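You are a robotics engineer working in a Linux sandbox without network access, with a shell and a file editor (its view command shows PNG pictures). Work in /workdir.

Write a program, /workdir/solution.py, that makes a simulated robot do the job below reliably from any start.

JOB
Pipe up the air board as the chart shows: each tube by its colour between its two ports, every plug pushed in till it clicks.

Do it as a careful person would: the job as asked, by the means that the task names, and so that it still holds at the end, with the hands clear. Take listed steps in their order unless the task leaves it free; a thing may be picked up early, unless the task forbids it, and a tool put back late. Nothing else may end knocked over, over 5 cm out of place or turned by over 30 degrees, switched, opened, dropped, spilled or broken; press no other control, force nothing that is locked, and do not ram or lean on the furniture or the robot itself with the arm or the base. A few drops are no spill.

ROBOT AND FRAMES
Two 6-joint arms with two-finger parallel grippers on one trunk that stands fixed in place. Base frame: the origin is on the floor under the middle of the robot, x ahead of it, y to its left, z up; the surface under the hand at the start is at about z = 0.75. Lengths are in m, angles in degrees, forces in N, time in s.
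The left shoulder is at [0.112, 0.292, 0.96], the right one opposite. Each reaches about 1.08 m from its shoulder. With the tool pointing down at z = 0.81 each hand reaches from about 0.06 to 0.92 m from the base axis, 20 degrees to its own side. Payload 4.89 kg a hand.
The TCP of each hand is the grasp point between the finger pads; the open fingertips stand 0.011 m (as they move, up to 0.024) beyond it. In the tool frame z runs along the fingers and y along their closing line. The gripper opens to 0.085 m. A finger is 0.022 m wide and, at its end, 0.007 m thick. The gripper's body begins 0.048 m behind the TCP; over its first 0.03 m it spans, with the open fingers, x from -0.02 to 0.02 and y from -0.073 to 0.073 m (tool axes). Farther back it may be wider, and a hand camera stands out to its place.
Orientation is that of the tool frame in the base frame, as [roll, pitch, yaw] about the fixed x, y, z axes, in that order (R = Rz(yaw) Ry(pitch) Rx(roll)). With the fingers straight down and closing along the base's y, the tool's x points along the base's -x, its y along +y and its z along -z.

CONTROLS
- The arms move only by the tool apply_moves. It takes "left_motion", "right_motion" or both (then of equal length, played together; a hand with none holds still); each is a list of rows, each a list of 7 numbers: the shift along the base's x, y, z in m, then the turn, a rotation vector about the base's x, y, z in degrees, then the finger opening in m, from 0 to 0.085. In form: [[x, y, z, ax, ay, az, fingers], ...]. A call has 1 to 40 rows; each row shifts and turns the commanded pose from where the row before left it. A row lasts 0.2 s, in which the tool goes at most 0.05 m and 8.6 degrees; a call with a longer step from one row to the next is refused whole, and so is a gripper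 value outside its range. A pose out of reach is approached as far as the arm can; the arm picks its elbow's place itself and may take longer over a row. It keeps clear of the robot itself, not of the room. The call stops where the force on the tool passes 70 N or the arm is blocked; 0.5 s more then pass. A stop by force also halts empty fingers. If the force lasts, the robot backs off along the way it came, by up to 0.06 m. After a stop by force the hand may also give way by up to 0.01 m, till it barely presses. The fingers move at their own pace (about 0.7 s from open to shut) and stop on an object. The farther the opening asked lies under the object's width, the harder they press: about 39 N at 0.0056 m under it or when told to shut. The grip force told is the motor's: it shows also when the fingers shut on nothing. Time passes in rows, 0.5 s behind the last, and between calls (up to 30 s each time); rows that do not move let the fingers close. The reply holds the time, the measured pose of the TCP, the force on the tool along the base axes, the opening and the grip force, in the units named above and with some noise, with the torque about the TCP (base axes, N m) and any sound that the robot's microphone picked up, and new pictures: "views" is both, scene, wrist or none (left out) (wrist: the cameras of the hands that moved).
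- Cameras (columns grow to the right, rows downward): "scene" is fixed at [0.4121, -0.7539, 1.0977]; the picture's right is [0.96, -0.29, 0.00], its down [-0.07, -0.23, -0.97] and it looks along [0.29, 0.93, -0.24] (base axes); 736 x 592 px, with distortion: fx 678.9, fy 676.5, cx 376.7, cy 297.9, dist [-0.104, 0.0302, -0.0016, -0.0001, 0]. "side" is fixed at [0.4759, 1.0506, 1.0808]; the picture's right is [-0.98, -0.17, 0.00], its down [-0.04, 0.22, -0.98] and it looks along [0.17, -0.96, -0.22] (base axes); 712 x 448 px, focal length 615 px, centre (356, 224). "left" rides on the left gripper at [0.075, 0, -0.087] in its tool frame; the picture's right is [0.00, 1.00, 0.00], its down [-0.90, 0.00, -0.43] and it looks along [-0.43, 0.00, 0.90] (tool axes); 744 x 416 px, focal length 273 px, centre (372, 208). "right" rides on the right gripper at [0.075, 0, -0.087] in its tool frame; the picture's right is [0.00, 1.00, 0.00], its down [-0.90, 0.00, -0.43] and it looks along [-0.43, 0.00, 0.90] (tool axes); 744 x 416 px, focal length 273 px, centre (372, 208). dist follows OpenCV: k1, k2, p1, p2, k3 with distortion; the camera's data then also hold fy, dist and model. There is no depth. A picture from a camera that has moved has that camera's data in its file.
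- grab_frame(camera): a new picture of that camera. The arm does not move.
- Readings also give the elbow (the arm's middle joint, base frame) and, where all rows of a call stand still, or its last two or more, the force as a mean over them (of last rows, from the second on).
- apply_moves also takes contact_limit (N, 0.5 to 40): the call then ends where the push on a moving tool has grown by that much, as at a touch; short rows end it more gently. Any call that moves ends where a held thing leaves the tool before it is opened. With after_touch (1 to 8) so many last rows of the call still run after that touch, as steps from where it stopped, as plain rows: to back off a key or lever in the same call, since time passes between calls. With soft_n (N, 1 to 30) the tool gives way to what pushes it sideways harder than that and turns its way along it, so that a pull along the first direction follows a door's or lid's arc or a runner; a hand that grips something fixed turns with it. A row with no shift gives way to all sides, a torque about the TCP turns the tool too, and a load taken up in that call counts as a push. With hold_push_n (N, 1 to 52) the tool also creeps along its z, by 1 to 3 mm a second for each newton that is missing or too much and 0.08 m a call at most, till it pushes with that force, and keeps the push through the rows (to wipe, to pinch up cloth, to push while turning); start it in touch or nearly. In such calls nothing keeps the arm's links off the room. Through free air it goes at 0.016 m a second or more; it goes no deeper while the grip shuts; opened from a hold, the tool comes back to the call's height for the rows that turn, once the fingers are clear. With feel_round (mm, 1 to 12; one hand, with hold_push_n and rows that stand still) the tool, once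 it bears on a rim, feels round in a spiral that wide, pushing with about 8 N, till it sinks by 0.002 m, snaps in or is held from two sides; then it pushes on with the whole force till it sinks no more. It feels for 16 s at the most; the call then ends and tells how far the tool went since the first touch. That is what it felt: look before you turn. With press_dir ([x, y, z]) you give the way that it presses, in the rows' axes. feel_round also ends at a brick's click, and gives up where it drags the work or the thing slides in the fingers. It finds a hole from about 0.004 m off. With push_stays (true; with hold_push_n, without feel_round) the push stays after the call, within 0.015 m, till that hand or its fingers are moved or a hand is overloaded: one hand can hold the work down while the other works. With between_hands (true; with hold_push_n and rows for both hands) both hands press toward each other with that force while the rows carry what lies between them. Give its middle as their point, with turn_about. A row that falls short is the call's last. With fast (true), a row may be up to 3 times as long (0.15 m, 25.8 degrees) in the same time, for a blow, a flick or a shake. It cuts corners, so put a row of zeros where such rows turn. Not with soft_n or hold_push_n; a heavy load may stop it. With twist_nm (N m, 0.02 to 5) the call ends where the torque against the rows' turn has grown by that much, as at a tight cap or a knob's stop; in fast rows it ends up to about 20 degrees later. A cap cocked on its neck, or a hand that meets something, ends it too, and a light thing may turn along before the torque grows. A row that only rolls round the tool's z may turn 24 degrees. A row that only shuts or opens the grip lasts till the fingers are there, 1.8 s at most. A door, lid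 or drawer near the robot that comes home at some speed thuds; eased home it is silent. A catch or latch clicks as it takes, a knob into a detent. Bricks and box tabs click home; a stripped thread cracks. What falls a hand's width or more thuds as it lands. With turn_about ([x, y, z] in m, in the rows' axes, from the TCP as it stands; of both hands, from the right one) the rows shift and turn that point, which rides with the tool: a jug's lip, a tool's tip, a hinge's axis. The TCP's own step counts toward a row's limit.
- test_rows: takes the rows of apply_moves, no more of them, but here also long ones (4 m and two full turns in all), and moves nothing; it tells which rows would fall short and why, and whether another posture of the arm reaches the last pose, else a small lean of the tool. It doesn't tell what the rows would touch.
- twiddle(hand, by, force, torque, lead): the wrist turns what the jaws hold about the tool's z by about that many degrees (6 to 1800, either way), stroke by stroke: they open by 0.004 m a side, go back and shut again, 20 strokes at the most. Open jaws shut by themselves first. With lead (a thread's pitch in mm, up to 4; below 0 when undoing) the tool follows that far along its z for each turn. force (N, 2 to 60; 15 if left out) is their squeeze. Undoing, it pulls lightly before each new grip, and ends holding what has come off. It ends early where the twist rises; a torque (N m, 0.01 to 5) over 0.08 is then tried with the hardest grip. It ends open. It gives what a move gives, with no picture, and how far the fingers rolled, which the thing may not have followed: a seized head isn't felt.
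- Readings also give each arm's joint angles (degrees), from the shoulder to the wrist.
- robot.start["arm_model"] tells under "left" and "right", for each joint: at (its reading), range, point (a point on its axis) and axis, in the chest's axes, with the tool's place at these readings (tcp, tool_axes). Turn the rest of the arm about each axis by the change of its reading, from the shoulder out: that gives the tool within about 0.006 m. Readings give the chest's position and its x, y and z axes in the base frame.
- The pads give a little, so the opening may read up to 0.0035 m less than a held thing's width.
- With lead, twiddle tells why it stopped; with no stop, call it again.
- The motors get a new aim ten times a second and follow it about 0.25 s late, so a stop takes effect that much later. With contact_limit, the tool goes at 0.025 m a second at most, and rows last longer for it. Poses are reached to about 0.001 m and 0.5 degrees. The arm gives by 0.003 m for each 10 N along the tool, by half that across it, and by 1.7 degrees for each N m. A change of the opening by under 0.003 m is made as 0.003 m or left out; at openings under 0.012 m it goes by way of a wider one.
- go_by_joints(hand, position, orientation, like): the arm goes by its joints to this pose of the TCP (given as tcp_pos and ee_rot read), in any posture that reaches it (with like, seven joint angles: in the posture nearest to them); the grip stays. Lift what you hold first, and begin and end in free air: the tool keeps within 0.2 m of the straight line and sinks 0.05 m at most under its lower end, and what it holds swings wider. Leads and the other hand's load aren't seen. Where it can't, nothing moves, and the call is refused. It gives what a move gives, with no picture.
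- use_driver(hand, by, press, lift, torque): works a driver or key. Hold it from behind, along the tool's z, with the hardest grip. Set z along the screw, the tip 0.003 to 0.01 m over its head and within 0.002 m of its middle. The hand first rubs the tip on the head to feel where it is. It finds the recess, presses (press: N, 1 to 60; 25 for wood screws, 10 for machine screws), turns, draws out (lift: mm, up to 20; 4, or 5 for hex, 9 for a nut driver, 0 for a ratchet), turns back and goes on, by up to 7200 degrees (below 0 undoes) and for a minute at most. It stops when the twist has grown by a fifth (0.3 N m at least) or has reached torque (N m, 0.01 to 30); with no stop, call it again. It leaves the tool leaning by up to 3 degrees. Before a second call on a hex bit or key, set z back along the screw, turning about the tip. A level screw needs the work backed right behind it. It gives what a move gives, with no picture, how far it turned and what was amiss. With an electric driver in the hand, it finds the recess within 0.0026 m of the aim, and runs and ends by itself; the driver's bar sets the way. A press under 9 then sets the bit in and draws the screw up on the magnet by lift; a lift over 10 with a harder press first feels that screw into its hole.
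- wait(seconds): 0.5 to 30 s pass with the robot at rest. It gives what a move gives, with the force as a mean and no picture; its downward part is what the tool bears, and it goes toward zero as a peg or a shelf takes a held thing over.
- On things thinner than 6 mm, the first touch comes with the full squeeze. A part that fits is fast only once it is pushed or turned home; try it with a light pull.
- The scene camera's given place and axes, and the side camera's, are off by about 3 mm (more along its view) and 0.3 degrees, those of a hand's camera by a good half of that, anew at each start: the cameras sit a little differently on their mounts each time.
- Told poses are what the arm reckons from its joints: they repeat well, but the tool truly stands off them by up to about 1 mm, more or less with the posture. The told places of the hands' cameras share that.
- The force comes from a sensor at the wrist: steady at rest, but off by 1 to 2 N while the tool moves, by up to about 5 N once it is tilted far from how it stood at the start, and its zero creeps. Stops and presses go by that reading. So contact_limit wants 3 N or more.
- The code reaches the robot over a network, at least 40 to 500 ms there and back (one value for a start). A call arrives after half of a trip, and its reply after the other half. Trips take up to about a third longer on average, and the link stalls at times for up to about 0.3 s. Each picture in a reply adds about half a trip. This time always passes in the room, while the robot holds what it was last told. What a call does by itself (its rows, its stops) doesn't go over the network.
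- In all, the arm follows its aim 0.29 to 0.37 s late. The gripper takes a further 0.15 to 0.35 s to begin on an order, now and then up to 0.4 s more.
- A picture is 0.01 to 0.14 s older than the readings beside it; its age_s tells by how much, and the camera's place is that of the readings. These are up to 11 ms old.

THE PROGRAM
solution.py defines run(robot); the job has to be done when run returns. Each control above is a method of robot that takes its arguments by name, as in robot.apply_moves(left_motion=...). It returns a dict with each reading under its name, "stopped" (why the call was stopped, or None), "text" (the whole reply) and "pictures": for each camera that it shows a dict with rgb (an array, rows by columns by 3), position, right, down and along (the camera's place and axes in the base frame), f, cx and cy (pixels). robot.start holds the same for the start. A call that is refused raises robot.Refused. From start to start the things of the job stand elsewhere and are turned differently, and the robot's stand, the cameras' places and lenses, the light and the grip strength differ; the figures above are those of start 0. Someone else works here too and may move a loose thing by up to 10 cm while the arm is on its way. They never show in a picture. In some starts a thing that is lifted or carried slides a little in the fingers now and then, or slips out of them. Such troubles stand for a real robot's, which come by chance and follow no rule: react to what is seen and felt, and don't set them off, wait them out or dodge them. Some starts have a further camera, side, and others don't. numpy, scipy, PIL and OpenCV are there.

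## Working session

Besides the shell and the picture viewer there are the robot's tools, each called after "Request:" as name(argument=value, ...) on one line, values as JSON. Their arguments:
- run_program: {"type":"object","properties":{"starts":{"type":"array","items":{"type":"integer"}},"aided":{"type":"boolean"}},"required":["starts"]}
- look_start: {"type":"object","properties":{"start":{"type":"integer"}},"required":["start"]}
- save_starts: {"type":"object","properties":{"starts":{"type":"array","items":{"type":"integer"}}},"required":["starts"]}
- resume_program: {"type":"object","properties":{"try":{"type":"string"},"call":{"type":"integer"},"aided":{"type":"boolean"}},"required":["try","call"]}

Start 0 reads:
time: 0.0
left_tcp_pos: [0.6245, 0.502, 1.0968]
left_ee_rot: [-180.0, 0.0, 179.9]
left_wrist_force: [0.0, 0.0, 0.0]
left_ft_torque: [0.0, 0.0, 0.0]
left_gripper_width: 0.0852
left_grasp_force: 0.1
left_joint angles: [-21.9, 8.7, 0.0, 87.3, 96.1, 90.0, -22.0]
left_elbow: [0.122, 0.437, 1.3801]
right_tcp_pos: [0.5531, -0.0902, 1.0851]
right_ee_rot: [180.0, 0.0, 180.0]
right_wrist_force: [0.0, 0.0, 0.0]
right_ft_torque: [0.0, 0.0, 0.0]
right_gripper_width: 0.0852
right_grasp_force: 0.0
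right_joint angles: [20.7, 12.1, 0.0, 85.0, 97.1, 90.0, 20.7]
right_elbow: [0.1409, -0.3821, 1.376]
chest position: [0.0002, 0.0002, 0.96]
chest axes: [[1.0, 0.0, 0.0], [0.0, 1.0, 0.0], [0.0, 0.0, 1.0]]
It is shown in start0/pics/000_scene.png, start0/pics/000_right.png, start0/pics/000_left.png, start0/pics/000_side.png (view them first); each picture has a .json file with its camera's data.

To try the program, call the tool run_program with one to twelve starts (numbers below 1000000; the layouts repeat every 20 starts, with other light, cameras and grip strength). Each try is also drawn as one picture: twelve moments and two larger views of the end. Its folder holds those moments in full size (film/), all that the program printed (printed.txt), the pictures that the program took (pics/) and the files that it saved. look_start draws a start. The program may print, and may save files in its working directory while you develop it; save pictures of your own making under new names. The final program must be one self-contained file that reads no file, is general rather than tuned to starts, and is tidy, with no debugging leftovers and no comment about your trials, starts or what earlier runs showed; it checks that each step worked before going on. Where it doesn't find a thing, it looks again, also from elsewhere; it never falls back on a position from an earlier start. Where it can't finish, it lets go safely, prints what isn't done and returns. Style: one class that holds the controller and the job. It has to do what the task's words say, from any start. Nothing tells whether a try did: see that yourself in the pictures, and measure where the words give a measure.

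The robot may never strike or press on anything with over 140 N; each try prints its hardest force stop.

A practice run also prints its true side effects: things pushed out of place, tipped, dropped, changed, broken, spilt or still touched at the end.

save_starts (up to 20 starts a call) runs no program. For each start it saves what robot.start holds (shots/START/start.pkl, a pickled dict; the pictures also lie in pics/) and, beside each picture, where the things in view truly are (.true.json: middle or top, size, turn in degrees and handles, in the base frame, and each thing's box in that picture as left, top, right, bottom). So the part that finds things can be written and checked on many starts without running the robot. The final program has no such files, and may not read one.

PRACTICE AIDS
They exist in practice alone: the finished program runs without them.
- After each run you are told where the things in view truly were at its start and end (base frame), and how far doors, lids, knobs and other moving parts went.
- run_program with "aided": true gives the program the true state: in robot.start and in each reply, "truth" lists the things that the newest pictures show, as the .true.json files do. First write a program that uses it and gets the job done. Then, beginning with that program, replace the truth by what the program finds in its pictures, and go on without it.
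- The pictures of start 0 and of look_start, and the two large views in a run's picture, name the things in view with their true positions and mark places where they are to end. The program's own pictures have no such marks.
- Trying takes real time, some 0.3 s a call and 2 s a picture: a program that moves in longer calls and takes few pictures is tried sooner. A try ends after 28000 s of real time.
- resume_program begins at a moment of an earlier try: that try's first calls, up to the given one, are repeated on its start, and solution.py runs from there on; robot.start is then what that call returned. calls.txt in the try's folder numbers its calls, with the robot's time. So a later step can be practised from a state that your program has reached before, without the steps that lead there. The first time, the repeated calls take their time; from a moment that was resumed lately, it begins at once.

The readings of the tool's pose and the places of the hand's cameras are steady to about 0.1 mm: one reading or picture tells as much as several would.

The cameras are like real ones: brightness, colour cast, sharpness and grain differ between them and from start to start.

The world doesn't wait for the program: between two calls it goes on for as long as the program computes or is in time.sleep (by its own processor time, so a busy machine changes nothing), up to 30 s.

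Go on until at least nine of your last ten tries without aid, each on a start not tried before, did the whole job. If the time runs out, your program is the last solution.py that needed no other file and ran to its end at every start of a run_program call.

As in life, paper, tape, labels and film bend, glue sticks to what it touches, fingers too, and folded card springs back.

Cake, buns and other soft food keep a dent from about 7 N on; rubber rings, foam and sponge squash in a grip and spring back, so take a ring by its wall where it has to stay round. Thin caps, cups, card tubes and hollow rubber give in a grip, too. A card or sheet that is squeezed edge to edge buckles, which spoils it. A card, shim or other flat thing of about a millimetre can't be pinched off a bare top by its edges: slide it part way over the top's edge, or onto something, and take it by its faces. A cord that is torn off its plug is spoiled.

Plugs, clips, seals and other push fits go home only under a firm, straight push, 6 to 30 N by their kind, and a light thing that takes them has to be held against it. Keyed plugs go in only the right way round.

```bash
cd /workdir; ls -laR . | head -50; cat start0/pics/*.json; nproc; free -g; python3 -V; python3 -c "import cv2, scipy, numpy; print(cv2.__version__, scipy.__version__, numpy.__version__)"
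```

```text
.:
total 16
drwxr-xr-x  4 agent agent 4096 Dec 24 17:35 .
drwxr-xr-x 22 root  root  4096 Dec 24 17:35 ..
drwxr-xr-x  2 agent agent 4096 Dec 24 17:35 pics
drwxr-xr-x  3 agent agent 4096 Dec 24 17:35 start0

./pics:
total 8
drwxr-xr-x 2 agent agent 4096 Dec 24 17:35 .
drwxr-xr-x 4 agent agent 4096 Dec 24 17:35 ..

./start0:
total 12
drwxr-xr-x 3 agent agent 4096 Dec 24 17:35 .
drwxr-xr-x 4 agent agent 4096 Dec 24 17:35 ..
drwxr-xr-x 2 agent agent 4096 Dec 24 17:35 pics

./start0/pics:
total 1940
drwxr-xr-x 2 agent agent   4096 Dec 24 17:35 .
drwxr-xr-x 3 agent agent   4096 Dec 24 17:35 ..
-rw-r--r-- 1 agent agent    196 Jan  1  1970 000_left.json
-rw-r--r-- 1 agent agent 495681 Jan  1  1970 000_left.png
-rw-r--r-- 1 agent agent    197 Jan  1  1970 000_right.json
-rw-r--r-- 1 agent agent 454515 Jan  1  1970 000_right.png
-rw-r--r-- 1 agent agent    278 Jan  1  1970 000_scene.json
-rw-r--r-- 1 agent agent 575032 Jan  1  1970 000_scene.png
-rw-r--r-- 1 agent agent    198 Jan  1  1970 000_side.json
-rw-r--r-- 1 agent agent 428332 Jan  1  1970 000_side.png
{"position": [0.5485, 0.5029, 1.1843], "right": [0.002, 1.0, -0.0011], "down": [0.9034, -0.0014, 0.4287], "along": [0.4287, -0.0018, -0.9034], "f": 273.1, "cx": 372.0, "cy": 208.0, "age_s": 0.043}{"position": [0.4777, -0.0905, 1.1734], "right": [0.0002, 1.0, -0.0017], "down": [0.9036, 0.0005, 0.4283], "along": [0.4283, -0.0016, -0.9036], "f": 273.1, "cx": 372.0, "cy": 208.0, "age_s": 0.034}{"position": [0.4121, -0.7539, 1.0977], "right": [0.9555, -0.2948, 0.0], "down": [-0.0696, -0.2257, -0.9717], "along": [0.2865, 0.9285, -0.2362], "f": 678.9, "cx": 376.7, "cy": 297.9, "fy": 676.5, "dist": [-0.104, 0.0302, -0.0016, -0.0001, 0], "model": "radial", "age_s": 0.081}{"position": [0.4759, 1.0506, 1.0808], "right": [-0.9849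, -0.1734, 0.0], "down": [-0.038, 0.2158, -0.9757], "along": [0.1691, -0.9609, -0.2191], "f": 615.4, "cx": 356.0, "cy": 224.0, "age_s": 0.123}2
               total        used        free      shared  buff/cache   available
Mem:               3           0           3           0           0           3
Swap:              0           0           0
Python 3.13.15
4.12.0 1.16.1 2.3.5
```

View /workdir/start0/pics/000_scene.png

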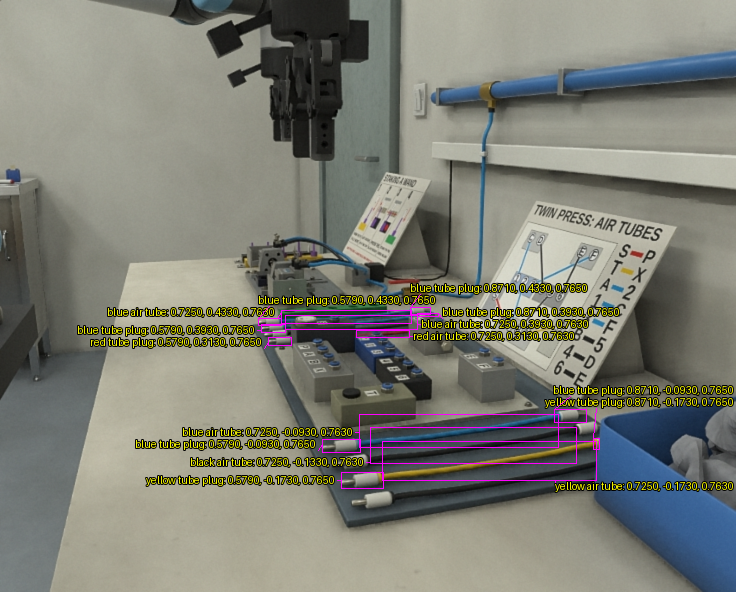

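View /workdir/start0/pics/000_right.png

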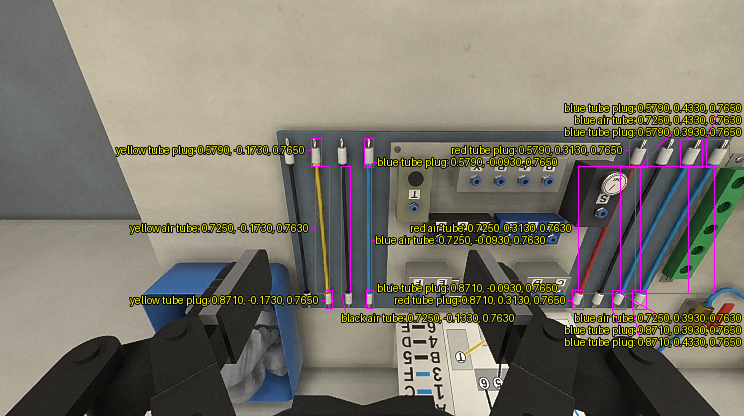

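View /workdir/start0/pics/000_left.png

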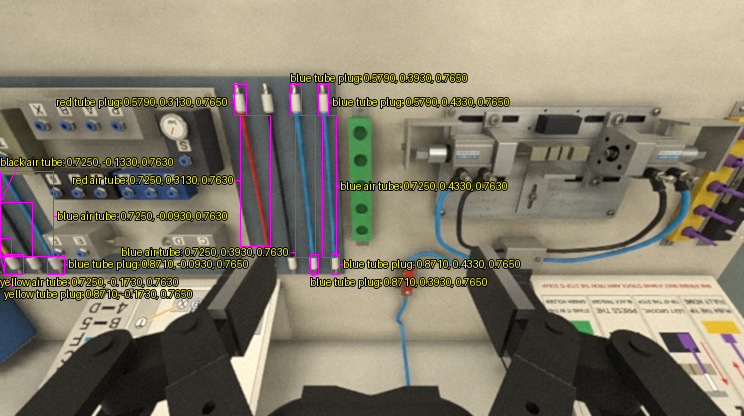

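View /workdir/start0/pics/000_side.png

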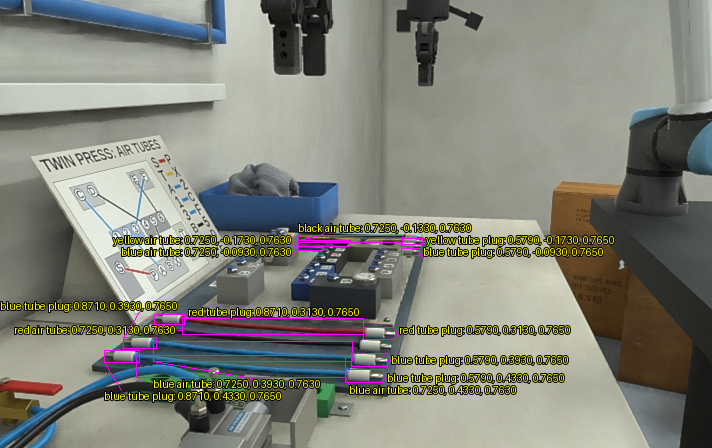

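Request:
save_starts(starts=[0,1,2,3,4,5,6,7,8,9,10,11,12,13,14,15,16,17,18,19])

```text
shots/0: start.pkl, pics/000_scene.true.json, pics/000_right.true.json, pics/000_left.true.json, pics/000_side.true.json
shots/1: start.pkl, pics/000_scene.true.json, pics/000_right.true.json, pics/000_left.true.json, pics/000_side.true.json
shots/2: start.pkl, pics/000_scene.true.json, pics/000_right.true.json, pics/000_left.true.json, pics/000_side.true.json
shots/3: start.pkl, pics/000_scene.true.json, pics/000_right.true.json, pics/000_left.true.json, pics/000_side.true.json
shots/4: start.pkl, pics/000_scene.true.json, pics/000_right.true.json, pics/000_left.true.json, pics/000_side.true.json
shots/5: start.pkl, pics/000_scene.true.json, pics/000_right.true.json, pics/000_left.true.json, pics/000_side.true.json
shots/6: start.pkl, pics/000_scene.true.json, pics/000_right.true.json, pics/000_left.true.json, pics/000_side.true.json
shots/7: start.pkl, pics/000_scene.true.json, pics/000_right.true.json, pics/000_left.true.json, pics/000_side.true.json
shots/8: start.pkl, pics/000_scene.true.json, pics/000_right.true.json, pics/000_left.true.json, pics/000_side.true.json
shots/9: start.pkl, pics/000_scene.true.json, pics/000_right.true.json, pics/000_left.true.json, pics/000_side.true.json
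shots/10: start.pkl, pics/000_scene.true.json, pics/000_right.true.json, pics/000_left.true.json, pics/000_side.true.json
shots/11: start.pkl, pics/000_scene.true.json, pics/000_right.true.json, pics/000_left.true.json, pics/000_side.true.json
shots/12: start.pkl, pics/000_scene.true.json, pics/000_right.true.json, pics/000_left.true.json, pics/000_side.true.json
shots/13: start.pkl, pics/000_scene.true.json, pics/000_right.true.json, pics/000_left.true.json, pics/000_side.true.json
shots/14: start.pkl, pics/000_scene.true.json, pics/000_right.true.json, pics/000_left.true.json, pics/000_side.true.json
shots/15: start.pkl, pics/000_scene.true.json, pics/000_right.true.json, pics/000_left.true.json, pics/000_side.true.json
shots/16: start.pkl, pics/000_scene.true.json, pics/000_right.true.json, pics/000_left.true.json, pics/000_side.true.json
shots/17: start.pkl, pics/000_scene.true.json, pics/000_right.true.json, pics/000_left.true.json, pics/000_side.true.json
shots/18: start.pkl, pics/000_scene.true.json, pics/000_right.true.json, pics/000_left.true.json, pics/000_side.true.json
shots/19: start.pkl, pics/000_scene.true.json, pics/000_right.true.json, pics/000_left.true.json, pics/000_side.true.json
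```

```bash
cd /workdir; ls -la shots/0 shots/0/pics; for c in scene right left side; do echo $c; cat shots/0/pics/000_$c.true.json; echo; done; python3 -c "
import pickle
s=pickle.load(open('shots/0/start.pkl','rb'))
for k,v in s.items():
    if k=='pictures':
        for c,p in v.items(): print(c,{a:(b if a!='rgb' else b.shape) for a,b in p.items()})
    else: print(k,v)
"
```

```text
shots/0:
total 4044
drwxr-xr-x  3 agent agent    4096 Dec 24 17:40 .
drwxr-xr-x 22 agent agent    4096 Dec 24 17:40 ..
drwxr-xr-x  2 agent agent    4096 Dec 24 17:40 pics
-rw-r--r--  1 agent agent 4126215 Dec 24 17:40 start.pkl

shots/0/pics:
total 1952
drwxr-xr-x 2 agent agent   4096 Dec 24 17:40 .
drwxr-xr-x 3 agent agent   4096 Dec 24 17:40 ..
-rw-r--r-- 1 agent agent    196 Jan  1  1970 000_left.json
-rw-r--r-- 1 agent agent 496612 Jan  1  1970 000_left.png
-rw-r--r-- 1 agent agent   2976 Jan  1  1970 000_left.true.json
-rw-r--r-- 1 agent agent    197 Jan  1  1970 000_right.json
-rw-r--r-- 1 agent agent 452283 Jan  1  1970 000_right.png
-rw-r--r-- 1 agent agent   3080 Jan  1  1970 000_right.true.json
-rw-r--r-- 1 agent agent    278 Jan  1  1970 000_scene.json
-rw-r--r-- 1 agent agent 575342 Jan  1  1970 000_scene.png
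-rw-r--r-- 1 agent agent   3051 Jan  1  1970 000_scene.true.json
-rw-r--r-- 1 agent agent    198 Jan  1  1970 000_side.json
-rw-r--r-- 1 agent agent 422443 Jan  1  1970 000_side.png
-rw-r--r-- 1 agent agent   3022 Jan  1  1970 000_side.true.json
scene
{"time_s": 0.0, "things": [{"name": "red air tube", "centre": [0.725, 0.313, 0.763], "corners": [[0.599, 0.313, 0.765], [0.599, 0.313, 0.765], [0.851, 0.313, 0.765], [0.851, 0.313, 0.765]], "top_z": 0.765, "box": [356, 330, 409, 337]}, {"name": "red tube plug", "centre": [0.579, 0.313, 0.765], "size": [0.013, 0.013, 0.041], "yaw": -90.0, "tilt": 90, "foot_top_z": [0.757, 0.773], "box": [268, 337, 291, 345]}, {"name": "red tube plug", "centre": [0.871, 0.313, 0.765], "size": [0.013, 0.013, 0.041], "yaw": -90.0, "tilt": 90, "foot_top_z": [0.757, 0.773]}, {"name": "yellow air tube", "centre": [0.725, -0.173, 0.763], "corners": [[0.599, -0.173, 0.765], [0.599, -0.173, 0.765], [0.851, -0.173, 0.765], [0.851, -0.173, 0.765]], "top_z": 0.765, "box": [382, 441, 596, 480]}, {"name": "yellow tube plug", "centre": [0.579, -0.173, 0.765], "size": [0.013, 0.013, 0.041], "yaw": -90.0, "tilt": 90, "foot_top_z": [0.757, 0.773], "box": [341, 472, 383, 488]}, {"name": "yellow tube plug", "centre": [0.871, -0.173, 0.765], "size": [0.013, 0.013, 0.041], "yaw": -90.0, "tilt": 90, "foot_top_z": [0.757, 0.773], "box": [593, 438, 599, 449]}, {"name": "blue air tube", "centre": [0.725, -0.093, 0.763], "corners": [[0.599, -0.093, 0.765], [0.599, -0.093, 0.765], [0.851, -0.093, 0.765], [0.851, -0.093, 0.765]], "top_z": 0.765, "box": [359, 414, 558, 447]}, {"name": "blue tube plug", "centre": [0.579, -0.093, 0.765], "size": [0.013, 0.013, 0.041], "yaw": -90.0, "tilt": 90, "foot_top_z": [0.757, 0.773], "box": [322, 439, 360, 452]}, {"name": "blue tube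 plug", "centre": [0.871, -0.093, 0.765], "size": [0.013, 0.013, 0.041], "yaw": -90.0, "tilt": 90, "foot_top_z": [0.757, 0.773], "box": [554, 409, 586, 422]}, {"name": "blue air tube", "centre": [0.725, 0.393, 0.763], "corners": [[0.599, 0.393, 0.765], [0.599, 0.393, 0.765], [0.851, 0.393, 0.765], [0.851, 0.393, 0.765]], "top_z": 0.765, "box": [285, 315, 417, 329]}, {"name": "blue tube plug", "centre": [0.579, 0.393, 0.765], "size": [0.013, 0.013, 0.041], "yaw": -90.0, "tilt": 90, "foot_top_z": [0.757, 0.773], "box": [261, 324, 285, 332]}, {"name": "blue tube plug", "centre": [0.871, 0.393, 0.765], "size": [0.013, 0.013, 0.041], "yaw": -90.0, "tilt": 90, "foot_top_z": [0.757, 0.773], "box": [417, 313, 438, 316]}, {"name": "blue air tube", "centre": [0.725, 0.433, 0.763], "corners": [[0.599, 0.433, 0.765], [0.599, 0.433, 0.765], [0.851, 0.433, 0.765], [0.851, 0.433, 0.765]], "top_z": 0.765, "box": [281, 310, 411, 323]}, {"name": "blue tube plug", "centre": [0.579, 0.433, 0.765], "size": [0.013, 0.013, 0.041], "yaw": -90.0, "tilt": 90, "foot_top_z": [0.757, 0.773], "box": [258, 318, 281, 325]}, {"name": "blue tube plug", "centre": [0.871, 0.433, 0.765], "size": [0.013, 0.013, 0.041], "yaw": -90.0, "tilt": 90, "foot_top_z": [0.757, 0.773], "box": [410, 307, 430, 314]}, {"name": "black air tube", "centre": [0.725, -0.133, 0.763], "corners": [[0.599, -0.133, 0.765], [0.599, -0.133, 0.765], [0.851, -0.133, 0.765], [0.851, -0.133, 0.765]], "top_z": 0.765, "box": [370, 427, 576, 463]}]}
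right
{"time_s": 0.0, "things": [{"name": "red air tube", "centre": [0.725, 0.313, 0.763], "corners": [[0.599, 0.313, 0.765], [0.599, 0.313, 0.765], [0.851, 0.313, 0.765], [0.851, 0.313, 0.765]], "top_z": 0.765, "box": [578, 166, 635, 293]}, {"name": "red tube plug", "centre": [0.579, 0.313, 0.765], "size": [0.013, 0.013, 0.041], "yaw": -90.0, "tilt": 90, "foot_top_z": [0.757, 0.773], "box": [629, 139, 647, 167]}, {"name": "red tube plug", "centre": [0.871, 0.313, 0.765], "size": [0.013, 0.013, 0.041], "yaw": -90.0, "tilt": 90, "foot_top_z": [0.757, 0.773], "box": [572, 290, 583, 309]}, {"name": "yellow air tube", "centre": [0.725, -0.173, 0.763], "corners": [[0.599, -0.173, 0.765], [0.599, -0.173, 0.765], [0.851, -0.173, 0.765], [0.851, -0.173, 0.765]], "top_z": 0.765, "box": [315, 166, 329, 293]}, {"name": "yellow tube plug", "centre": [0.579, -0.173, 0.765], "size": [0.013, 0.013, 0.041], "yaw": -90.0, "tilt": 90, "foot_top_z": [0.757, 0.773], "box": [311, 138, 321, 166]}, {"name": "yellow tube plug", "centre": [0.871, -0.173, 0.765], "size": [0.013, 0.013, 0.041], "yaw": -90.0, "tilt": 90, "foot_top_z": [0.757, 0.773], "box": [325, 290, 332, 308]}, {"name": "blue air tube", "centre": [0.725, -0.093, 0.763], "corners": [[0.599, -0.093, 0.765], [0.599, -0.093, 0.765], [0.851, -0.093, 0.765], [0.851, -0.093, 0.765]], "top_z": 0.765, "box": [367, 166, 371, 293]}, {"name": "blue tube plug", "centre": [0.579, -0.093, 0.765], "size": [0.013, 0.013, 0.041], "yaw": -90.0, "tilt": 90, "foot_top_z": [0.757, 0.773], "box": [364, 138, 373, 167]}, {"name": "blue tube plug", "centre": [0.871, -0.093, 0.765], "size": [0.013, 0.013, 0.041], "yaw": -90.0, "tilt": 90, "foot_top_z": [0.757, 0.773], "box": [366, 290, 373, 308]}, {"name": "blue air tube", "centre": [0.725, 0.393, 0.763],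 "corners": [[0.599, 0.393, 0.765], [0.599, 0.393, 0.765], [0.851, 0.393, 0.765], [0.851, 0.393, 0.765]], "top_z": 0.765, "box": [620, 166, 688, 293]}, {"name": "blue tube plug", "centre": [0.579, 0.393, 0.765], "size": [0.013, 0.013, 0.041], "yaw": -90.0, "tilt": 90, "foot_top_z": [0.757, 0.773], "box": [680, 139, 702, 167]}, {"name": "blue tube plug", "centre": [0.871, 0.393, 0.765], "size": [0.013, 0.013, 0.041], "yaw": -90.0, "tilt": 90, "foot_top_z": [0.757, 0.773], "box": [612, 290, 625, 309]}, {"name": "blue air tube", "centre": [0.725, 0.433, 0.763], "corners": [[0.599, 0.433, 0.765], [0.599, 0.433, 0.765], [0.851, 0.433, 0.765], [0.851, 0.433, 0.765]], "top_z": 0.765, "box": [640, 166, 714, 293]}, {"name": "blue tube plug", "centre": [0.579, 0.433, 0.765], "size": [0.013, 0.013, 0.041], "yaw": -90.0, "tilt": 90, "foot_top_z": [0.757, 0.773], "box": [706, 139, 729, 167]}, {"name": "blue tube plug", "centre": [0.871, 0.433, 0.765], "size": [0.013, 0.013, 0.041], "yaw": -90.0, "tilt": 90, "foot_top_z": [0.757, 0.773], "box": [632, 290, 646, 309]}, {"name": "black air tube", "centre": [0.725, -0.133, 0.763], "corners": [[0.599, -0.133, 0.765], [0.599, -0.133, 0.765], [0.851, -0.133, 0.765], [0.851, -0.133, 0.765]], "top_z": 0.765, "box": [341, 166, 350, 293]}]}
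left
{"time_s": 0.0, "things": [{"name": "red air tube", "centre": [0.725, 0.313, 0.763], "corners": [[0.599, 0.313, 0.765], [0.599, 0.313, 0.765], [0.851, 0.313, 0.765], [0.851, 0.313, 0.765]], "top_z": 0.765, "box": [240, 115, 270, 246]}, {"name": "red tube plug", "centre": [0.579, 0.313, 0.765], "size": [0.013, 0.013, 0.041], "yaw": -90.0, "tilt": 90, "foot_top_z": [0.757, 0.773], "box": [234, 84, 246, 115]}, {"name": "red tube plug", "centre": [0.871, 0.313, 0.765], "size": [0.013, 0.013, 0.041], "yaw": -90.0, "tilt": 90, "foot_top_z": [0.757, 0.773]}, {"name": "yellow air tube", "centre": [0.725, -0.173, 0.763], "corners": [[0.599, -0.173, 0.765], [0.599, -0.173, 0.765], [0.851, -0.173, 0.765], [0.851, -0.173, 0.765]], "top_z": 0.765, "box": [0, 238, 11, 256]}, {"name": "yellow tube plug", "centre": [0.579, -0.173, 0.765], "size": [0.013, 0.013, 0.041], "yaw": -90.0, "tilt": 90, "foot_top_z": [0.757, 0.773]}, {"name": "yellow tube plug", "centre": [0.871, -0.173, 0.765], "size": [0.013, 0.013, 0.041], "yaw": -90.0, "tilt": 90, "foot_top_z": [0.757, 0.773], "box": [4, 254, 23, 274]}, {"name": "blue air tube", "centre": [0.725, -0.093, 0.763], "corners": [[0.599, -0.093, 0.765], [0.599, -0.093, 0.765], [0.851, -0.093, 0.765], [0.851, -0.093, 0.765]], "top_z": 0.765, "box": [0, 171, 53, 256]}, {"name": "blue tube plug", "centre": [0.579, -0.093, 0.765], "size": [0.013, 0.013, 0.041], "yaw": -90.0, "tilt": 90, "foot_top_z": [0.757, 0.773]}, {"name": "blue tube plug", "centre": [0.871, -0.093, 0.765], "size": [0.013, 0.013, 0.041], "yaw": -90.0, "tilt": 90, "foot_top_z": [0.757, 0.773], "box": [47, 256, 64, 274]}, {"name": "blue air tube", "centre": [0.725, 0.393, 0.763], "corners": [[0.599, 0.393, 0.765], [0.599, 0.393, 0.765], [0.851, 0.393, 0.765], [0.851, 0.393, 0.765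]], "top_z": 0.765, "box": [295, 115, 315, 257]}, {"name": "blue tube plug", "centre": [0.579, 0.393, 0.765], "size": [0.013, 0.013, 0.041], "yaw": -90.0, "tilt": 90, "foot_top_z": [0.757, 0.773], "box": [290, 84, 301, 115]}, {"name": "blue tube plug", "centre": [0.871, 0.393, 0.765], "size": [0.013, 0.013, 0.041], "yaw": -90.0, "tilt": 90, "foot_top_z": [0.757, 0.773], "box": [310, 254, 318, 274]}, {"name": "blue air tube", "centre": [0.725, 0.433, 0.763], "corners": [[0.599, 0.433, 0.765], [0.599, 0.433, 0.765], [0.851, 0.433, 0.765], [0.851, 0.433, 0.765]], "top_z": 0.765, "box": [322, 115, 336, 257]}, {"name": "blue tube plug", "centre": [0.579, 0.433, 0.765], "size": [0.013, 0.013, 0.041], "yaw": -90.0, "tilt": 90, "foot_top_z": [0.757, 0.773], "box": [318, 84, 328, 115]}, {"name": "blue tube plug", "centre": [0.871, 0.433, 0.765], "size": [0.013, 0.013, 0.041], "yaw": -90.0, "tilt": 90, "foot_top_z": [0.757, 0.773], "box": [331, 254, 339, 274]}, {"name": "black air tube", "centre": [0.725, -0.133, 0.763], "corners": [[0.599, -0.133, 0.765], [0.599, -0.133, 0.765], [0.851, -0.133, 0.765], [0.851, -0.133, 0.765]], "top_z": 0.765, "box": [0, 202, 32, 256]}]}
side
{"time_s": 0.0, "things": [{"name": "red air tube", "centre": [0.725, 0.313, 0.763], "corners": [[0.599, 0.313, 0.765], [0.599, 0.313, 0.765], [0.851, 0.313, 0.765], [0.851, 0.313, 0.765]], "top_z": 0.765, "box": [182, 318, 363, 334]}, {"name": "red tube plug", "centre": [0.579, 0.313, 0.765], "size": [0.013, 0.013, 0.041], "yaw": -90.0, "tilt": 90, "foot_top_z": [0.757, 0.773], "box": [363, 327, 395, 339]}, {"name": "red tube plug", "centre": [0.871, 0.313, 0.765], "size": [0.013, 0.013, 0.041], "yaw": -90.0, "tilt": 90, "foot_top_z": [0.757, 0.773], "box": [154, 314, 184, 324]}, {"name": "yellow air tube",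 "centre": [0.725, -0.173, 0.763], "corners": [[0.599, -0.173, 0.765], [0.599, -0.173, 0.765], [0.851, -0.173, 0.765], [0.851, -0.173, 0.765]], "top_z": 0.765, "box": [298, 235, 402, 242]}, {"name": "yellow tube plug", "centre": [0.579, -0.173, 0.765], "size": [0.013, 0.013, 0.041], "yaw": -90.0, "tilt": 90, "foot_top_z": [0.757, 0.773], "box": [402, 238, 422, 244]}, {"name": "yellow tube plug", "centre": [0.871, -0.173, 0.765], "size": [0.013, 0.013, 0.041], "yaw": -90.0, "tilt": 90, "foot_top_z": [0.757, 0.773]}, {"name": "blue air tube", "centre": [0.725, -0.093, 0.763], "corners": [[0.599, -0.093, 0.765], [0.599, -0.093, 0.765], [0.851, -0.093, 0.765], [0.851, -0.093, 0.765]], "top_z": 0.765, "box": [298, 246, 323, 250]}, {"name": "blue tube plug", "centre": [0.579, -0.093, 0.765], "size": [0.013, 0.013, 0.041], "yaw": -90.0, "tilt": 90, "foot_top_z": [0.757, 0.773], "box": [401, 248, 419, 255]}, {"name": "blue tube plug", "centre": [0.871, -0.093, 0.765], "size": [0.013, 0.013, 0.041], "yaw": -90.0, "tilt": 90, "foot_top_z": [0.757, 0.773]}, {"name": "blue air tube", "centre": [0.725, 0.393, 0.763], "corners": [[0.599, 0.393, 0.765], [0.599, 0.393, 0.765], [0.851, 0.393, 0.765], [0.851, 0.393, 0.765]], "top_z": 0.765, "box": [153, 341, 352, 361]}, {"name": "blue tube plug", "centre": [0.579, 0.393, 0.765], "size": [0.013, 0.013, 0.041], "yaw": -90.0, "tilt": 90, "foot_top_z": [0.757, 0.773], "box": [351, 353, 387, 366]}, {"name": "blue tube plug", "centre": [0.871, 0.393, 0.765], "size": [0.013, 0.013, 0.041], "yaw": -90.0, "tilt": 90, "foot_top_z": [0.757, 0.773], "box": [123, 337, 156, 348]}, {"name": "blue air tube", "centre": [0.725, 0.433, 0.763], "corners": [[0.599, 0.433, 0.765], [0.599, 0.433, 0.765], [0.851, 0.433, 0.765], [0.851, 0.433, 0.765]], "top_z": 0.765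, "box": [136, 355, 345, 377]}, {"name": "blue tube plug", "centre": [0.579, 0.433, 0.765], "size": [0.013, 0.013, 0.041], "yaw": -90.0, "tilt": 90, "foot_top_z": [0.757, 0.773], "box": [345, 369, 383, 382]}, {"name": "blue tube plug", "centre": [0.871, 0.433, 0.765], "size": [0.013, 0.013, 0.041], "yaw": -90.0, "tilt": 90, "foot_top_z": [0.757, 0.773], "box": [104, 350, 139, 362]}, {"name": "black air tube", "centre": [0.725, -0.133, 0.763], "corners": [[0.599, -0.133, 0.765], [0.599, -0.133, 0.765], [0.851, -0.133, 0.765], [0.851, -0.133, 0.765]], "top_z": 0.765, "box": [298, 240, 349, 246]}]}
stopped None
text time: 0.0
left_tcp_pos: [0.6245, 0.502, 1.0968]
left_ee_rot: [-180.0, 0.0, 179.9]
left_wrist_force: [0.0, 0.0, 0.0]
left_ft_torque: [0.0, 0.0, 0.0]
left_gripper_width: 0.0852
left_grasp_force: 0.1
left_joint angles: [-21.9, 8.7, 0.0, 87.3, 96.1, 90.0, -22.0]
left_elbow: [0.122, 0.437, 1.3801]
right_tcp_pos: [0.5531, -0.0902, 1.0851]
right_ee_rot: [180.0, 0.0, 180.0]
right_wrist_force: [0.0, 0.0, 0.0]
right_ft_torque: [0.0, 0.0, 0.0]
right_gripper_width: 0.0852
right_grasp_force: 0.0
right_joint angles: [20.7, 12.1, 0.0, 85.0, 97.1, 90.0, 20.7]
right_elbow: [0.1409, -0.3821, 1.376]
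chest position: [0.0002, 0.0002, 0.96]
chest axes: [[1.0, 0.0, 0.0], [0.0, 1.0, 0.0], [0.0, 0.0, 1.0]]
time 0.0
left_tcp_pos [0.6245, 0.502, 1.0968]
left_ee_rot [-180.0, 0.0, 179.9]
left_wrist_force [0.0, 0.0, 0.0]
left_ft_torque [0.0, 0.0, 0.0]
left_gripper_width 0.0852
left_grasp_force 0.1
left_joint angles [-21.9, 8.7, 0.0, 87.3, 96.1, 90.0, -22.0]
left_elbow [0.122, 0.437, 1.3801]
right_tcp_pos [0.5531, -0.0902, 1.0851]
right_ee_rot [180.0, 0.0, 180.0]
right_wrist_force [0.0, 0.0, 0.0]
right_ft_torque [0.0, 0.0, 0.0]
right_gripper_width 0.0852
right_grasp_force 0.0
right_joint angles [20.7, 12.1, 0.0, 85.0, 97.1, 90.0, 20.7]
right_elbow [0.1409, -0.3821, 1.376]
chest position [0.0002, 0.0002, 0.96]
chest axes [[1.0, 0.0, 0.0], [0.0, 1.0, 0.0], [0.0, 0.0, 1.0]]
scene {'position': array([ 0.4121, -0.7539,  1.0977]), 'right': array([ 0.9555, -0.2948,  0.    ]), 'down': array([-0.0696, -0.2257, -0.9717]), 'along': array([ 0.2865,  0.9285, -0.2362]), 'f': 678.9, 'cx': 376.7, 'cy': 297.9, 'fy': 676.5, 'dist': array([-1.04e-01,  3.02e-02, -1.60e-03, -1.00e-04,  0.00e+00]), 'model': 'radial', 'age_s': 0.081, 'rgb': (592, 736, 3)}
right {'position': array([ 0.4777, -0.0905,  1.1734]), 'right': array([ 2.0e-04,  1.0e+00, -1.7e-03]), 'down': array([9.036e-01, 5.000e-04, 4.283e-01]), 'along': array([ 0.4283, -0.0016, -0.9036]), 'f': 273.1, 'cx': 372.0, 'cy': 208.0, 'age_s': 0.034, 'rgb': (416, 744, 3)}
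left {'position': array([0.5485, 0.5029, 1.1843]), 'right': array([ 0.002 ,  1.    , -0.0011]), 'down': array([ 0.9034, -0.0014,  0.4287]), 'along': array([ 0.4287, -0.0018, -0.9034]), 'f': 273.1, 'cx': 372.0, 'cy': 208.0, 'age_s': 0.043, 'rgb': (416, 744, 3)}
side {'position': array([0.4759, 1.0506, 1.0808]), 'right': array([-0.9849, -0.1734,  0.    ]), 'down': array([-0.038 ,  0.2158, -0.9757]), 'along': array([ 0.1691, -0.9609, -0.2191]), 'f': 615.4, 'cx': 356.0, 'cy': 224.0, 'age_s': 0.123, 'rgb': (448, 712, 3)}
arm_model {'left': {'at': [-21.86, 8.72, 0.0, 87.33, 96.07, 89.99, -21.95], 'range': [[-170.0, 170.0], [-95.0, 112.0], [0.0, 0.0], [2.0, 164.0], [-66.0, 273.0], [-170.0, 170.0], [-175.0, 175.0]], 'point': [[0.06, 0.42, 0.0], [0.1114, 0.2919, 0.0], [0.1114, 0.2919, 0.0], [0.1224, 0.4375, 0.4201], [0.4842, 0.5826, 0.3787], [0.5315, 0.4647, 0.3787], [0.6243, 0.502, 0.2788]], 'axis': [[0.0, 0.0, -1.0], [-0.3723, 0.9281, 0.0], [0.0, 0.0, 0.0], [-0.3723, 0.9281, 0.0], [0.3723, -0.9281, 0.0], [0.9281, 0.3723, 0.0003], [-0.0004, 0.0, 1.0]], 'slides': [False, False, False, False, False, False, False], 'tcp': [0.6244, 0.502, 0.1367], 'tool_axes': [[-1.0, 0.0016, -0.0004], [0.0016, 1.0, 0.0], [0.0004, 0.0, -1.0]]}, 'right': {'at': [20.74, 12.1, 0.0, 84.98, 97.06, 90.04, 20.73], 'range': [[-170.0, 170.0], [-95.0, 112.0], [0.0, 0.0], [2.0, 164.0], [-66.0, 273.0], [-170.0, 170.0], [-175.0, 175.0]], 'point': [[0.06, -0.42, 0.0], [0.0111, -0.2909, 0.0], [0.0111, -0.2909, 0.0], [0.1409, -0.3819, 0.4156], [0.5047, -0.2441, 0.3672], [0.4597, -0.1254, 0.3672], [0.5532, -0.09, 0.2671]], 'axis': [[0.0, 0.0, 1.0], [-0.3541, 0.9352, 0.0], [0.0, 0.0, 0.0], [-0.3541, 0.9352, 0.0], [0.3541, -0.9352, 0.0], [-0.9352, -0.3541, 0.0005], [-0.0003, -0.0008, -1.0]], 'slides': [False, False, False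, False, False, False, False], 'tcp': [0.5531, -0.0902, 0.1251], 'tool_axes': [[-1.0, -0.0001, 0.0003], [-0.0001, 1.0, -0.0008], [-0.0003, -0.0008, -1.0]]}}
```

```bash
cd /workdir; mkdir -p v; python3 -c "
import pickle,cv2,numpy as np,json
for cam in ['scene','right','left','side']:
  for g in range(4):
    ims=[]
    for i in range(g*5,g*5+5):
        s=pickle.load(open(f'shots/{i}/start.pkl','rb'))
        if cam in s['pictures']:
            im=s['pictures'][cam]['rgb'][:,:,::-1].copy()
            cv2.putText(im,str(i),(5,25),0,1,(0,0,255),2)
            ims.append(im)
for i in range(20):
    s=pickle.load(open(f'shots/{i}/start.pkl','rb'))
    print(i,{c:(p['rgb'].shape,round(p['f'],1)) for c,p in s['pictures'].items()}, s['left_tcp_pos'], s['right_tcp_pos'], s['chest position'], s['pictures']['scene']['position'])
    t=json.load(open(f'shots/{i}/pics/000_right.true.json'))
    print('   ',[(x['name'][:5],x['centre']) for x in t['things'] if 'air' in x['name']])
"

```

```text
0 {'scene': ((592, 736, 3), 678.9), 'right': ((416, 744, 3), 273.1), 'left': ((416, 744, 3), 273.1), 'side': ((448, 712, 3), 615.4)} [0.6245, 0.502, 1.0968] [0.5531, -0.0902, 1.0851] [0.0002, 0.0002, 0.96] [ 0.4121 -0.7539  1.0977]
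    [('red a', [0.725, 0.313, 0.763]), ('yello', [0.725, -0.173, 0.763]), ('blue ', [0.725, -0.093, 0.763]), ('blue ', [0.725, 0.393, 0.763]), ('blue ', [0.725, 0.433, 0.763]), ('black', [0.725, -0.133, 0.763])]
1 {'scene': ((592, 736, 3), 714.4), 'right': ((416, 744, 3), 273.1), 'left': ((416, 744, 3), 273.1), 'side': ((448, 712, 3), 587.0)} [0.5577, 0.2682, 1.1123] [0.545, -0.1319, 1.1146] [-0.0, -0.0002, 0.9601] [-0.0333 -0.5565  1.3801]
    [('red a', [0.625, 0.213, 0.763]), ('yello', [0.625, -0.273, 0.763]), ('blue ', [0.625, -0.193, 0.763]), ('blue ', [0.625, 0.293, 0.763]), ('blue ', [0.625, 0.333, 0.763]), ('black', [0.625, -0.233, 0.763])]
2 {'scene': ((592, 736, 3), 717.7), 'right': ((416, 744, 3), 273.1), 'left': ((416, 744, 3), 273.1), 'side': ((448, 712, 3), 615.4)} [0.4988, 0.2553, 1.0578] [0.6957, -0.2782, 1.0146] [-0.0001, 0.0001, 0.96] [0.1085 0.7557 1.074 ]
    [('red a', [0.625, 0.163, 0.763]), ('yello', [0.625, -0.323, 0.763]), ('blue ', [0.625, -0.243, 0.763]), ('blue ', [0.625, 0.243, 0.763]), ('blue ', [0.625, 0.283, 0.763]), ('black', [0.625, -0.283, 0.763])]
3 {'scene': ((592, 736, 3), 678.8), 'right': ((416, 744, 3), 273.1), 'left': ((416, 744, 3), 273.1), 'side': ((448, 712, 3), 615.4)} [0.642, 0.3649, 1.0294] [0.5329, -0.172, 1.0493] [-0.0001, -0.0001, 0.9601] [0.2401 0.8816 1.1478]
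    [('red a', [0.675, 0.263, 0.763]), ('yello', [0.675, -0.223, 0.763]), ('blue ', [0.675, -0.143, 0.763]), ('blue ', [0.675, 0.343, 0.763]), ('blue ', [0.675, 0.383, 0.763]), ('black', [0.675, -0.183, 0.763])]
4 {'scene': ((592, 736, 3), 717.8), 'right': ((416, 744, 3), 273.1), 'left': ((416, 744, 3), 273.1), 'side': ((448, 712, 3), 615.4)} [0.6804, 0.3838, 1.0244] [0.5738, -0.1744, 1.0936] [-0.0001, 0.0001, 0.9601] [ 0.1559 -0.618   1.4872]
    [('red a', [0.625, 0.213, 0.763]), ('yello', [0.625, -0.273, 0.763]), ('blue ', [0.625, -0.193, 0.763]), ('blue ', [0.625, 0.293, 0.763]), ('blue ', [0.625, 0.333, 0.763]), ('black', [0.625, -0.233, 0.763])]
5 {'scene': ((592, 736, 3), 717.8), 'right': ((416, 744, 3), 273.1), 'left': ((416, 744, 3), 273.1), 'side': ((448, 712, 3), 615.4)} [0.5954, 0.2128, 1.0298] [0.6471, -0.2911, 1.0304] [0.0, -0.0001, 0.9599] [-0.0194  0.6086  1.1678]
    [('red a', [0.625, 0.113, 0.763]), ('yello', [0.625, -0.373, 0.763]), ('blue ', [0.625, -0.293, 0.763]), ('blue ', [0.625, 0.193, 0.763]), ('blue ', [0.625, 0.233, 0.763]), ('black', [0.625, -0.333, 0.763])]
6 {'scene': ((592, 736, 3), 567.8), 'right': ((416, 744, 3), 273.1), 'left': ((416, 744, 3), 273.1), 'side': ((448, 712, 3), 615.4)} [0.6761, 0.2877, 1.071] [0.5495, -0.2902, 1.0668] [-0.0, -0.0002, 0.96] [0.2233 0.4139 1.6763]
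    [('red a', [0.625, 0.163, 0.763]), ('yello', [0.625, -0.323, 0.763]), ('blue ', [0.625, -0.243, 0.763]), ('blue ', [0.625, 0.243, 0.763]), ('blue ', [0.625, 0.283, 0.763]), ('black', [0.625, -0.283, 0.763])]
7 {'scene': ((592, 736, 3), 717.8), 'right': ((416, 744, 3), 273.1), 'left': ((416, 744, 3), 273.1), 'side': ((448, 712, 3), 615.4)} [0.6139, 0.2815, 1.1031] [0.5416, -0.144, 1.0411] [0.0001, -0.0, 0.96] [0.1922 0.6603 1.4792]
    [('red a', [0.725, 0.263, 0.763]), ('yello', [0.725, -0.223, 0.763]), ('blue ', [0.725, -0.143, 0.763]), ('blue ', [0.725, 0.343, 0.763]), ('blue ', [0.725, 0.383, 0.763]), ('black', [0.725, -0.183, 0.763])]
8 {'scene': ((592, 736, 3), 616.7), 'right': ((416, 744, 3), 273.1), 'left': ((416, 744, 3), 273.1), 'side': ((448, 712, 3), 552.6)} [0.6487, 0.2707, 1.0971] [0.6874, -0.264, 1.0262] [0.0, 0.0, 0.9597] [0.1557 0.3796 1.6885]
    [('red a', [0.625, 0.213, 0.763]), ('yello', [0.625, -0.273, 0.763]), ('blue ', [0.625, -0.193, 0.763]), ('blue ', [0.625, 0.293, 0.763]), ('blue ', [0.625, 0.333, 0.763]), ('black', [0.625, -0.233, 0.763])]
9 {'scene': ((592, 736, 3), 717.8), 'right': ((416, 744, 3), 273.1), 'left': ((416, 744, 3), 273.1), 'side': ((448, 712, 3), 582.8)} [0.5837, 0.3057, 1.0952] [0.553, -0.0952, 1.0198] [0.0, -0.0, 0.9599] [ 0.3475 -0.686   1.4377]
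    [('red a', [0.625, 0.263, 0.763]), ('yello', [0.625, -0.223, 0.763]), ('blue ', [0.625, -0.143, 0.763]), ('blue ', [0.625, 0.343, 0.763]), ('blue ', [0.625, 0.383, 0.763]), ('black', [0.625, -0.183, 0.763])]
10 {'scene': ((592, 736, 3), 717.8), 'right': ((416, 744, 3), 273.1), 'left': ((416, 744, 3), 273.1), 'side': ((448, 712, 3), 615.4)} [0.6343, 0.3289, 1.1] [0.5329, -0.1749, 1.0949] [0.0, 0.0, 0.9601] [0.2351 0.6781 1.4479]
    [('red a', [0.675, 0.163, 0.763]), ('yello', [0.675, -0.323, 0.763]), ('blue ', [0.675, -0.243, 0.763]), ('blue ', [0.675, 0.243, 0.763]), ('blue ', [0.675, 0.283, 0.763]), ('black', [0.675, -0.283, 0.763])]
11 {'scene': ((592, 736, 3), 717.8), 'right': ((416, 744, 3), 273.1), 'left': ((416, 744, 3), 273.1), 'side': ((448, 712, 3), 615.4)} [0.6865, 0.3487, 1.0596] [0.5752, -0.2333, 1.1031] [0.0, 0.0001, 0.9601] [-0.0188  0.6533  1.2246]
    [('red a', [0.675, 0.213, 0.763]), ('yello', [0.675, -0.273, 0.763]), ('blue ', [0.675, -0.193, 0.763]), ('blue ', [0.675, 0.293, 0.763]), ('blue ', [0.675, 0.333, 0.763]), ('black', [0.675, -0.233, 0.763])]
12 {'scene': ((592, 736, 3), 717.8), 'right': ((416, 744, 3), 273.1), 'left': ((416, 744, 3), 273.1), 'side': ((448, 712, 3), 615.4)} [0.6247, 0.2715, 1.0518] [0.5359, -0.1628, 1.0938] [-0.0, 0.0, 0.96] [0.1452 0.6841 1.4286]
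    [('red a', [0.625, 0.213, 0.763]), ('yello', [0.625, -0.273, 0.763]), ('blue ', [0.625, -0.193, 0.763]), ('blue ', [0.625, 0.293, 0.763]), ('blue ', [0.625, 0.333, 0.763]), ('black', [0.625, -0.233, 0.763])]
13 {'scene': ((592, 736, 3), 686.5), 'right': ((416, 744, 3), 273.1), 'left': ((416, 744, 3), 273.1), 'side': ((448, 712, 3), 615.4)} [0.6443, 0.3424, 1.0119] [0.5882, -0.2443, 1.0698] [-0.0001, -0.0, 0.96] [ 0.3916 -0.9052  1.1409]
    [('red a', [0.675, 0.163, 0.763]), ('yello', [0.675, -0.323, 0.763]), ('blue ', [0.675, -0.243, 0.763]), ('blue ', [0.675, 0.243, 0.763]), ('blue ', [0.675, 0.283, 0.763]), ('black', [0.675, -0.283, 0.763])]
14 {'scene': ((592, 736, 3), 717.8), 'right': ((416, 744, 3), 273.1), 'left': ((416, 744, 3), 273.1), 'side': ((448, 712, 3), 596.4)} [0.6278, 0.3667, 1.083] [0.537, -0.1615, 1.0393] [-0.0002, -0.0001, 0.96] [0.1421 0.6824 1.4221]
    [('red a', [0.675, 0.213, 0.763]), ('yello', [0.675, -0.273, 0.763]), ('blue ', [0.675, -0.193, 0.763]), ('blue ', [0.675, 0.293, 0.763]), ('blue ', [0.675, 0.333, 0.763]), ('black', [0.675, -0.233, 0.763])]
15 {'scene': ((592, 736, 3), 717.8), 'right': ((416, 744, 3), 273.1), 'left': ((416, 744, 3), 273.1), 'side': ((448, 712, 3), 615.4)} [0.5027, 0.3167, 1.0551] [0.532, -0.1788, 1.1148] [0.0001, 0.0, 0.9601] [ 0.1971 -0.6243  1.5127]
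    [('red a', [0.625, 0.213, 0.763]), ('yello', [0.625, -0.273, 0.763]), ('blue ', [0.625, -0.193, 0.763]), ('blue ', [0.625, 0.293, 0.763]), ('blue ', [0.625, 0.333, 0.763]), ('black', [0.625, -0.233, 0.763])]
16 {'scene': ((592, 736, 3), 717.8), 'right': ((416, 744, 3), 273.1), 'left': ((416, 744, 3), 273.1), 'side': ((448, 712, 3), 602.4)} [0.631, 0.3905, 1.0236] [0.6062, -0.1938, 1.1042] [-0.0002, 0.0001, 0.96] [ 0.0205 -0.6089  1.3901]
    [('red a', [0.625, 0.213, 0.763]), ('yello', [0.625, -0.273, 0.763]), ('blue ', [0.625, -0.193, 0.763]), ('blue ', [0.625, 0.293, 0.763]), ('blue ', [0.625, 0.333, 0.763]), ('black', [0.625, -0.233, 0.763])]
17 {'scene': ((592, 736, 3), 717.8), 'right': ((416, 744, 3), 273.1), 'left': ((416, 744, 3), 273.1), 'side': ((448, 712, 3), 615.4)} [0.6651, 0.4206, 1.0302] [0.6263, -0.2255, 1.0809] [-0.0, -0.0001, 0.96] [ 0.0986 -0.625   1.4453]
    [('red a', [0.625, 0.213, 0.763]), ('yello', [0.625, -0.273, 0.763]), ('blue ', [0.625, -0.193, 0.763]), ('blue ', [0.625, 0.293, 0.763]), ('blue ', [0.625, 0.333, 0.763]), ('black', [0.625, -0.233, 0.763])]
18 {'scene': ((592, 736, 3), 690.5), 'right': ((416, 744, 3), 273.1), 'left': ((416, 744, 3), 273.1), 'side': ((448, 712, 3), 611.4)} [0.4809, 0.2877, 1.0979] [0.5285, -0.188, 1.0474] [-0.0, 0.0, 0.9601] [0.0591 0.707  1.3063]
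    [('red a', [0.625, 0.213, 0.763]), ('yello', [0.625, -0.273, 0.763]), ('blue ', [0.625, -0.193, 0.763]), ('blue ', [0.625, 0.293, 0.763]), ('blue ', [0.625, 0.333, 0.763]), ('black', [0.625, -0.233, 0.763])]
19 {'scene': ((592, 736, 3), 717.8), 'right': ((416, 744, 3), 273.1), 'left': ((416, 744, 3), 273.1), 'side': ((448, 712, 3), 615.4)} [0.572, 0.3646, 1.0695] [0.6546, -0.2911, 1.0406] [-0.0, -0.0001, 0.9599] [0.0899 0.801  1.1722]
    [('red a', [0.625, 0.213, 0.763]), ('yello', [0.625, -0.273, 0.763]), ('blue ', [0.625, -0.193, 0.763]), ('blue ', [0.625, 0.293, 0.763]), ('blue ', [0.625, 0.333, 0.763]), ('black', [0.625, -0.233, 0.763])]
```

View /workdir/shots/0/pics/000_scene.png

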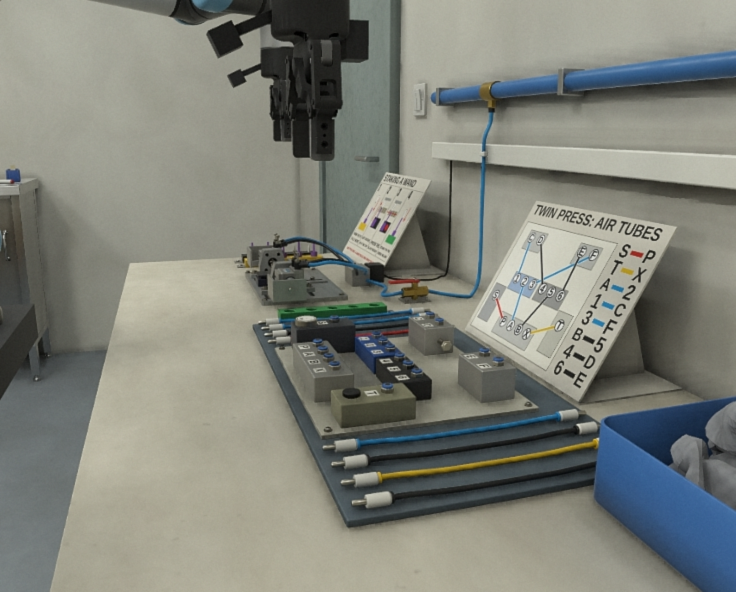

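```bash
cd /workdir; python3 -c "
import pickle,cv2,numpy as np,json
for cam in ['scene','right','left','side']:
  for g in range(5):
    ims=[]
    for i in range(g*4,g*4+4):
        s=pickle.load(open(f'shots/{i}/start.pkl','rb'))
        im=s['pictures'][cam]['rgb'][:,:,::-1].copy()
        cv2.putText(im,str(i),(5,25),0,1,(0,0,255),2)
        ims.append(im)
    cv2.imwrite(f'v/{cam}{g}.png',np.vstack([np.hstack(ims[:2]),np.hstack(ims[2:])]))
"

```

```text
(no output)
```

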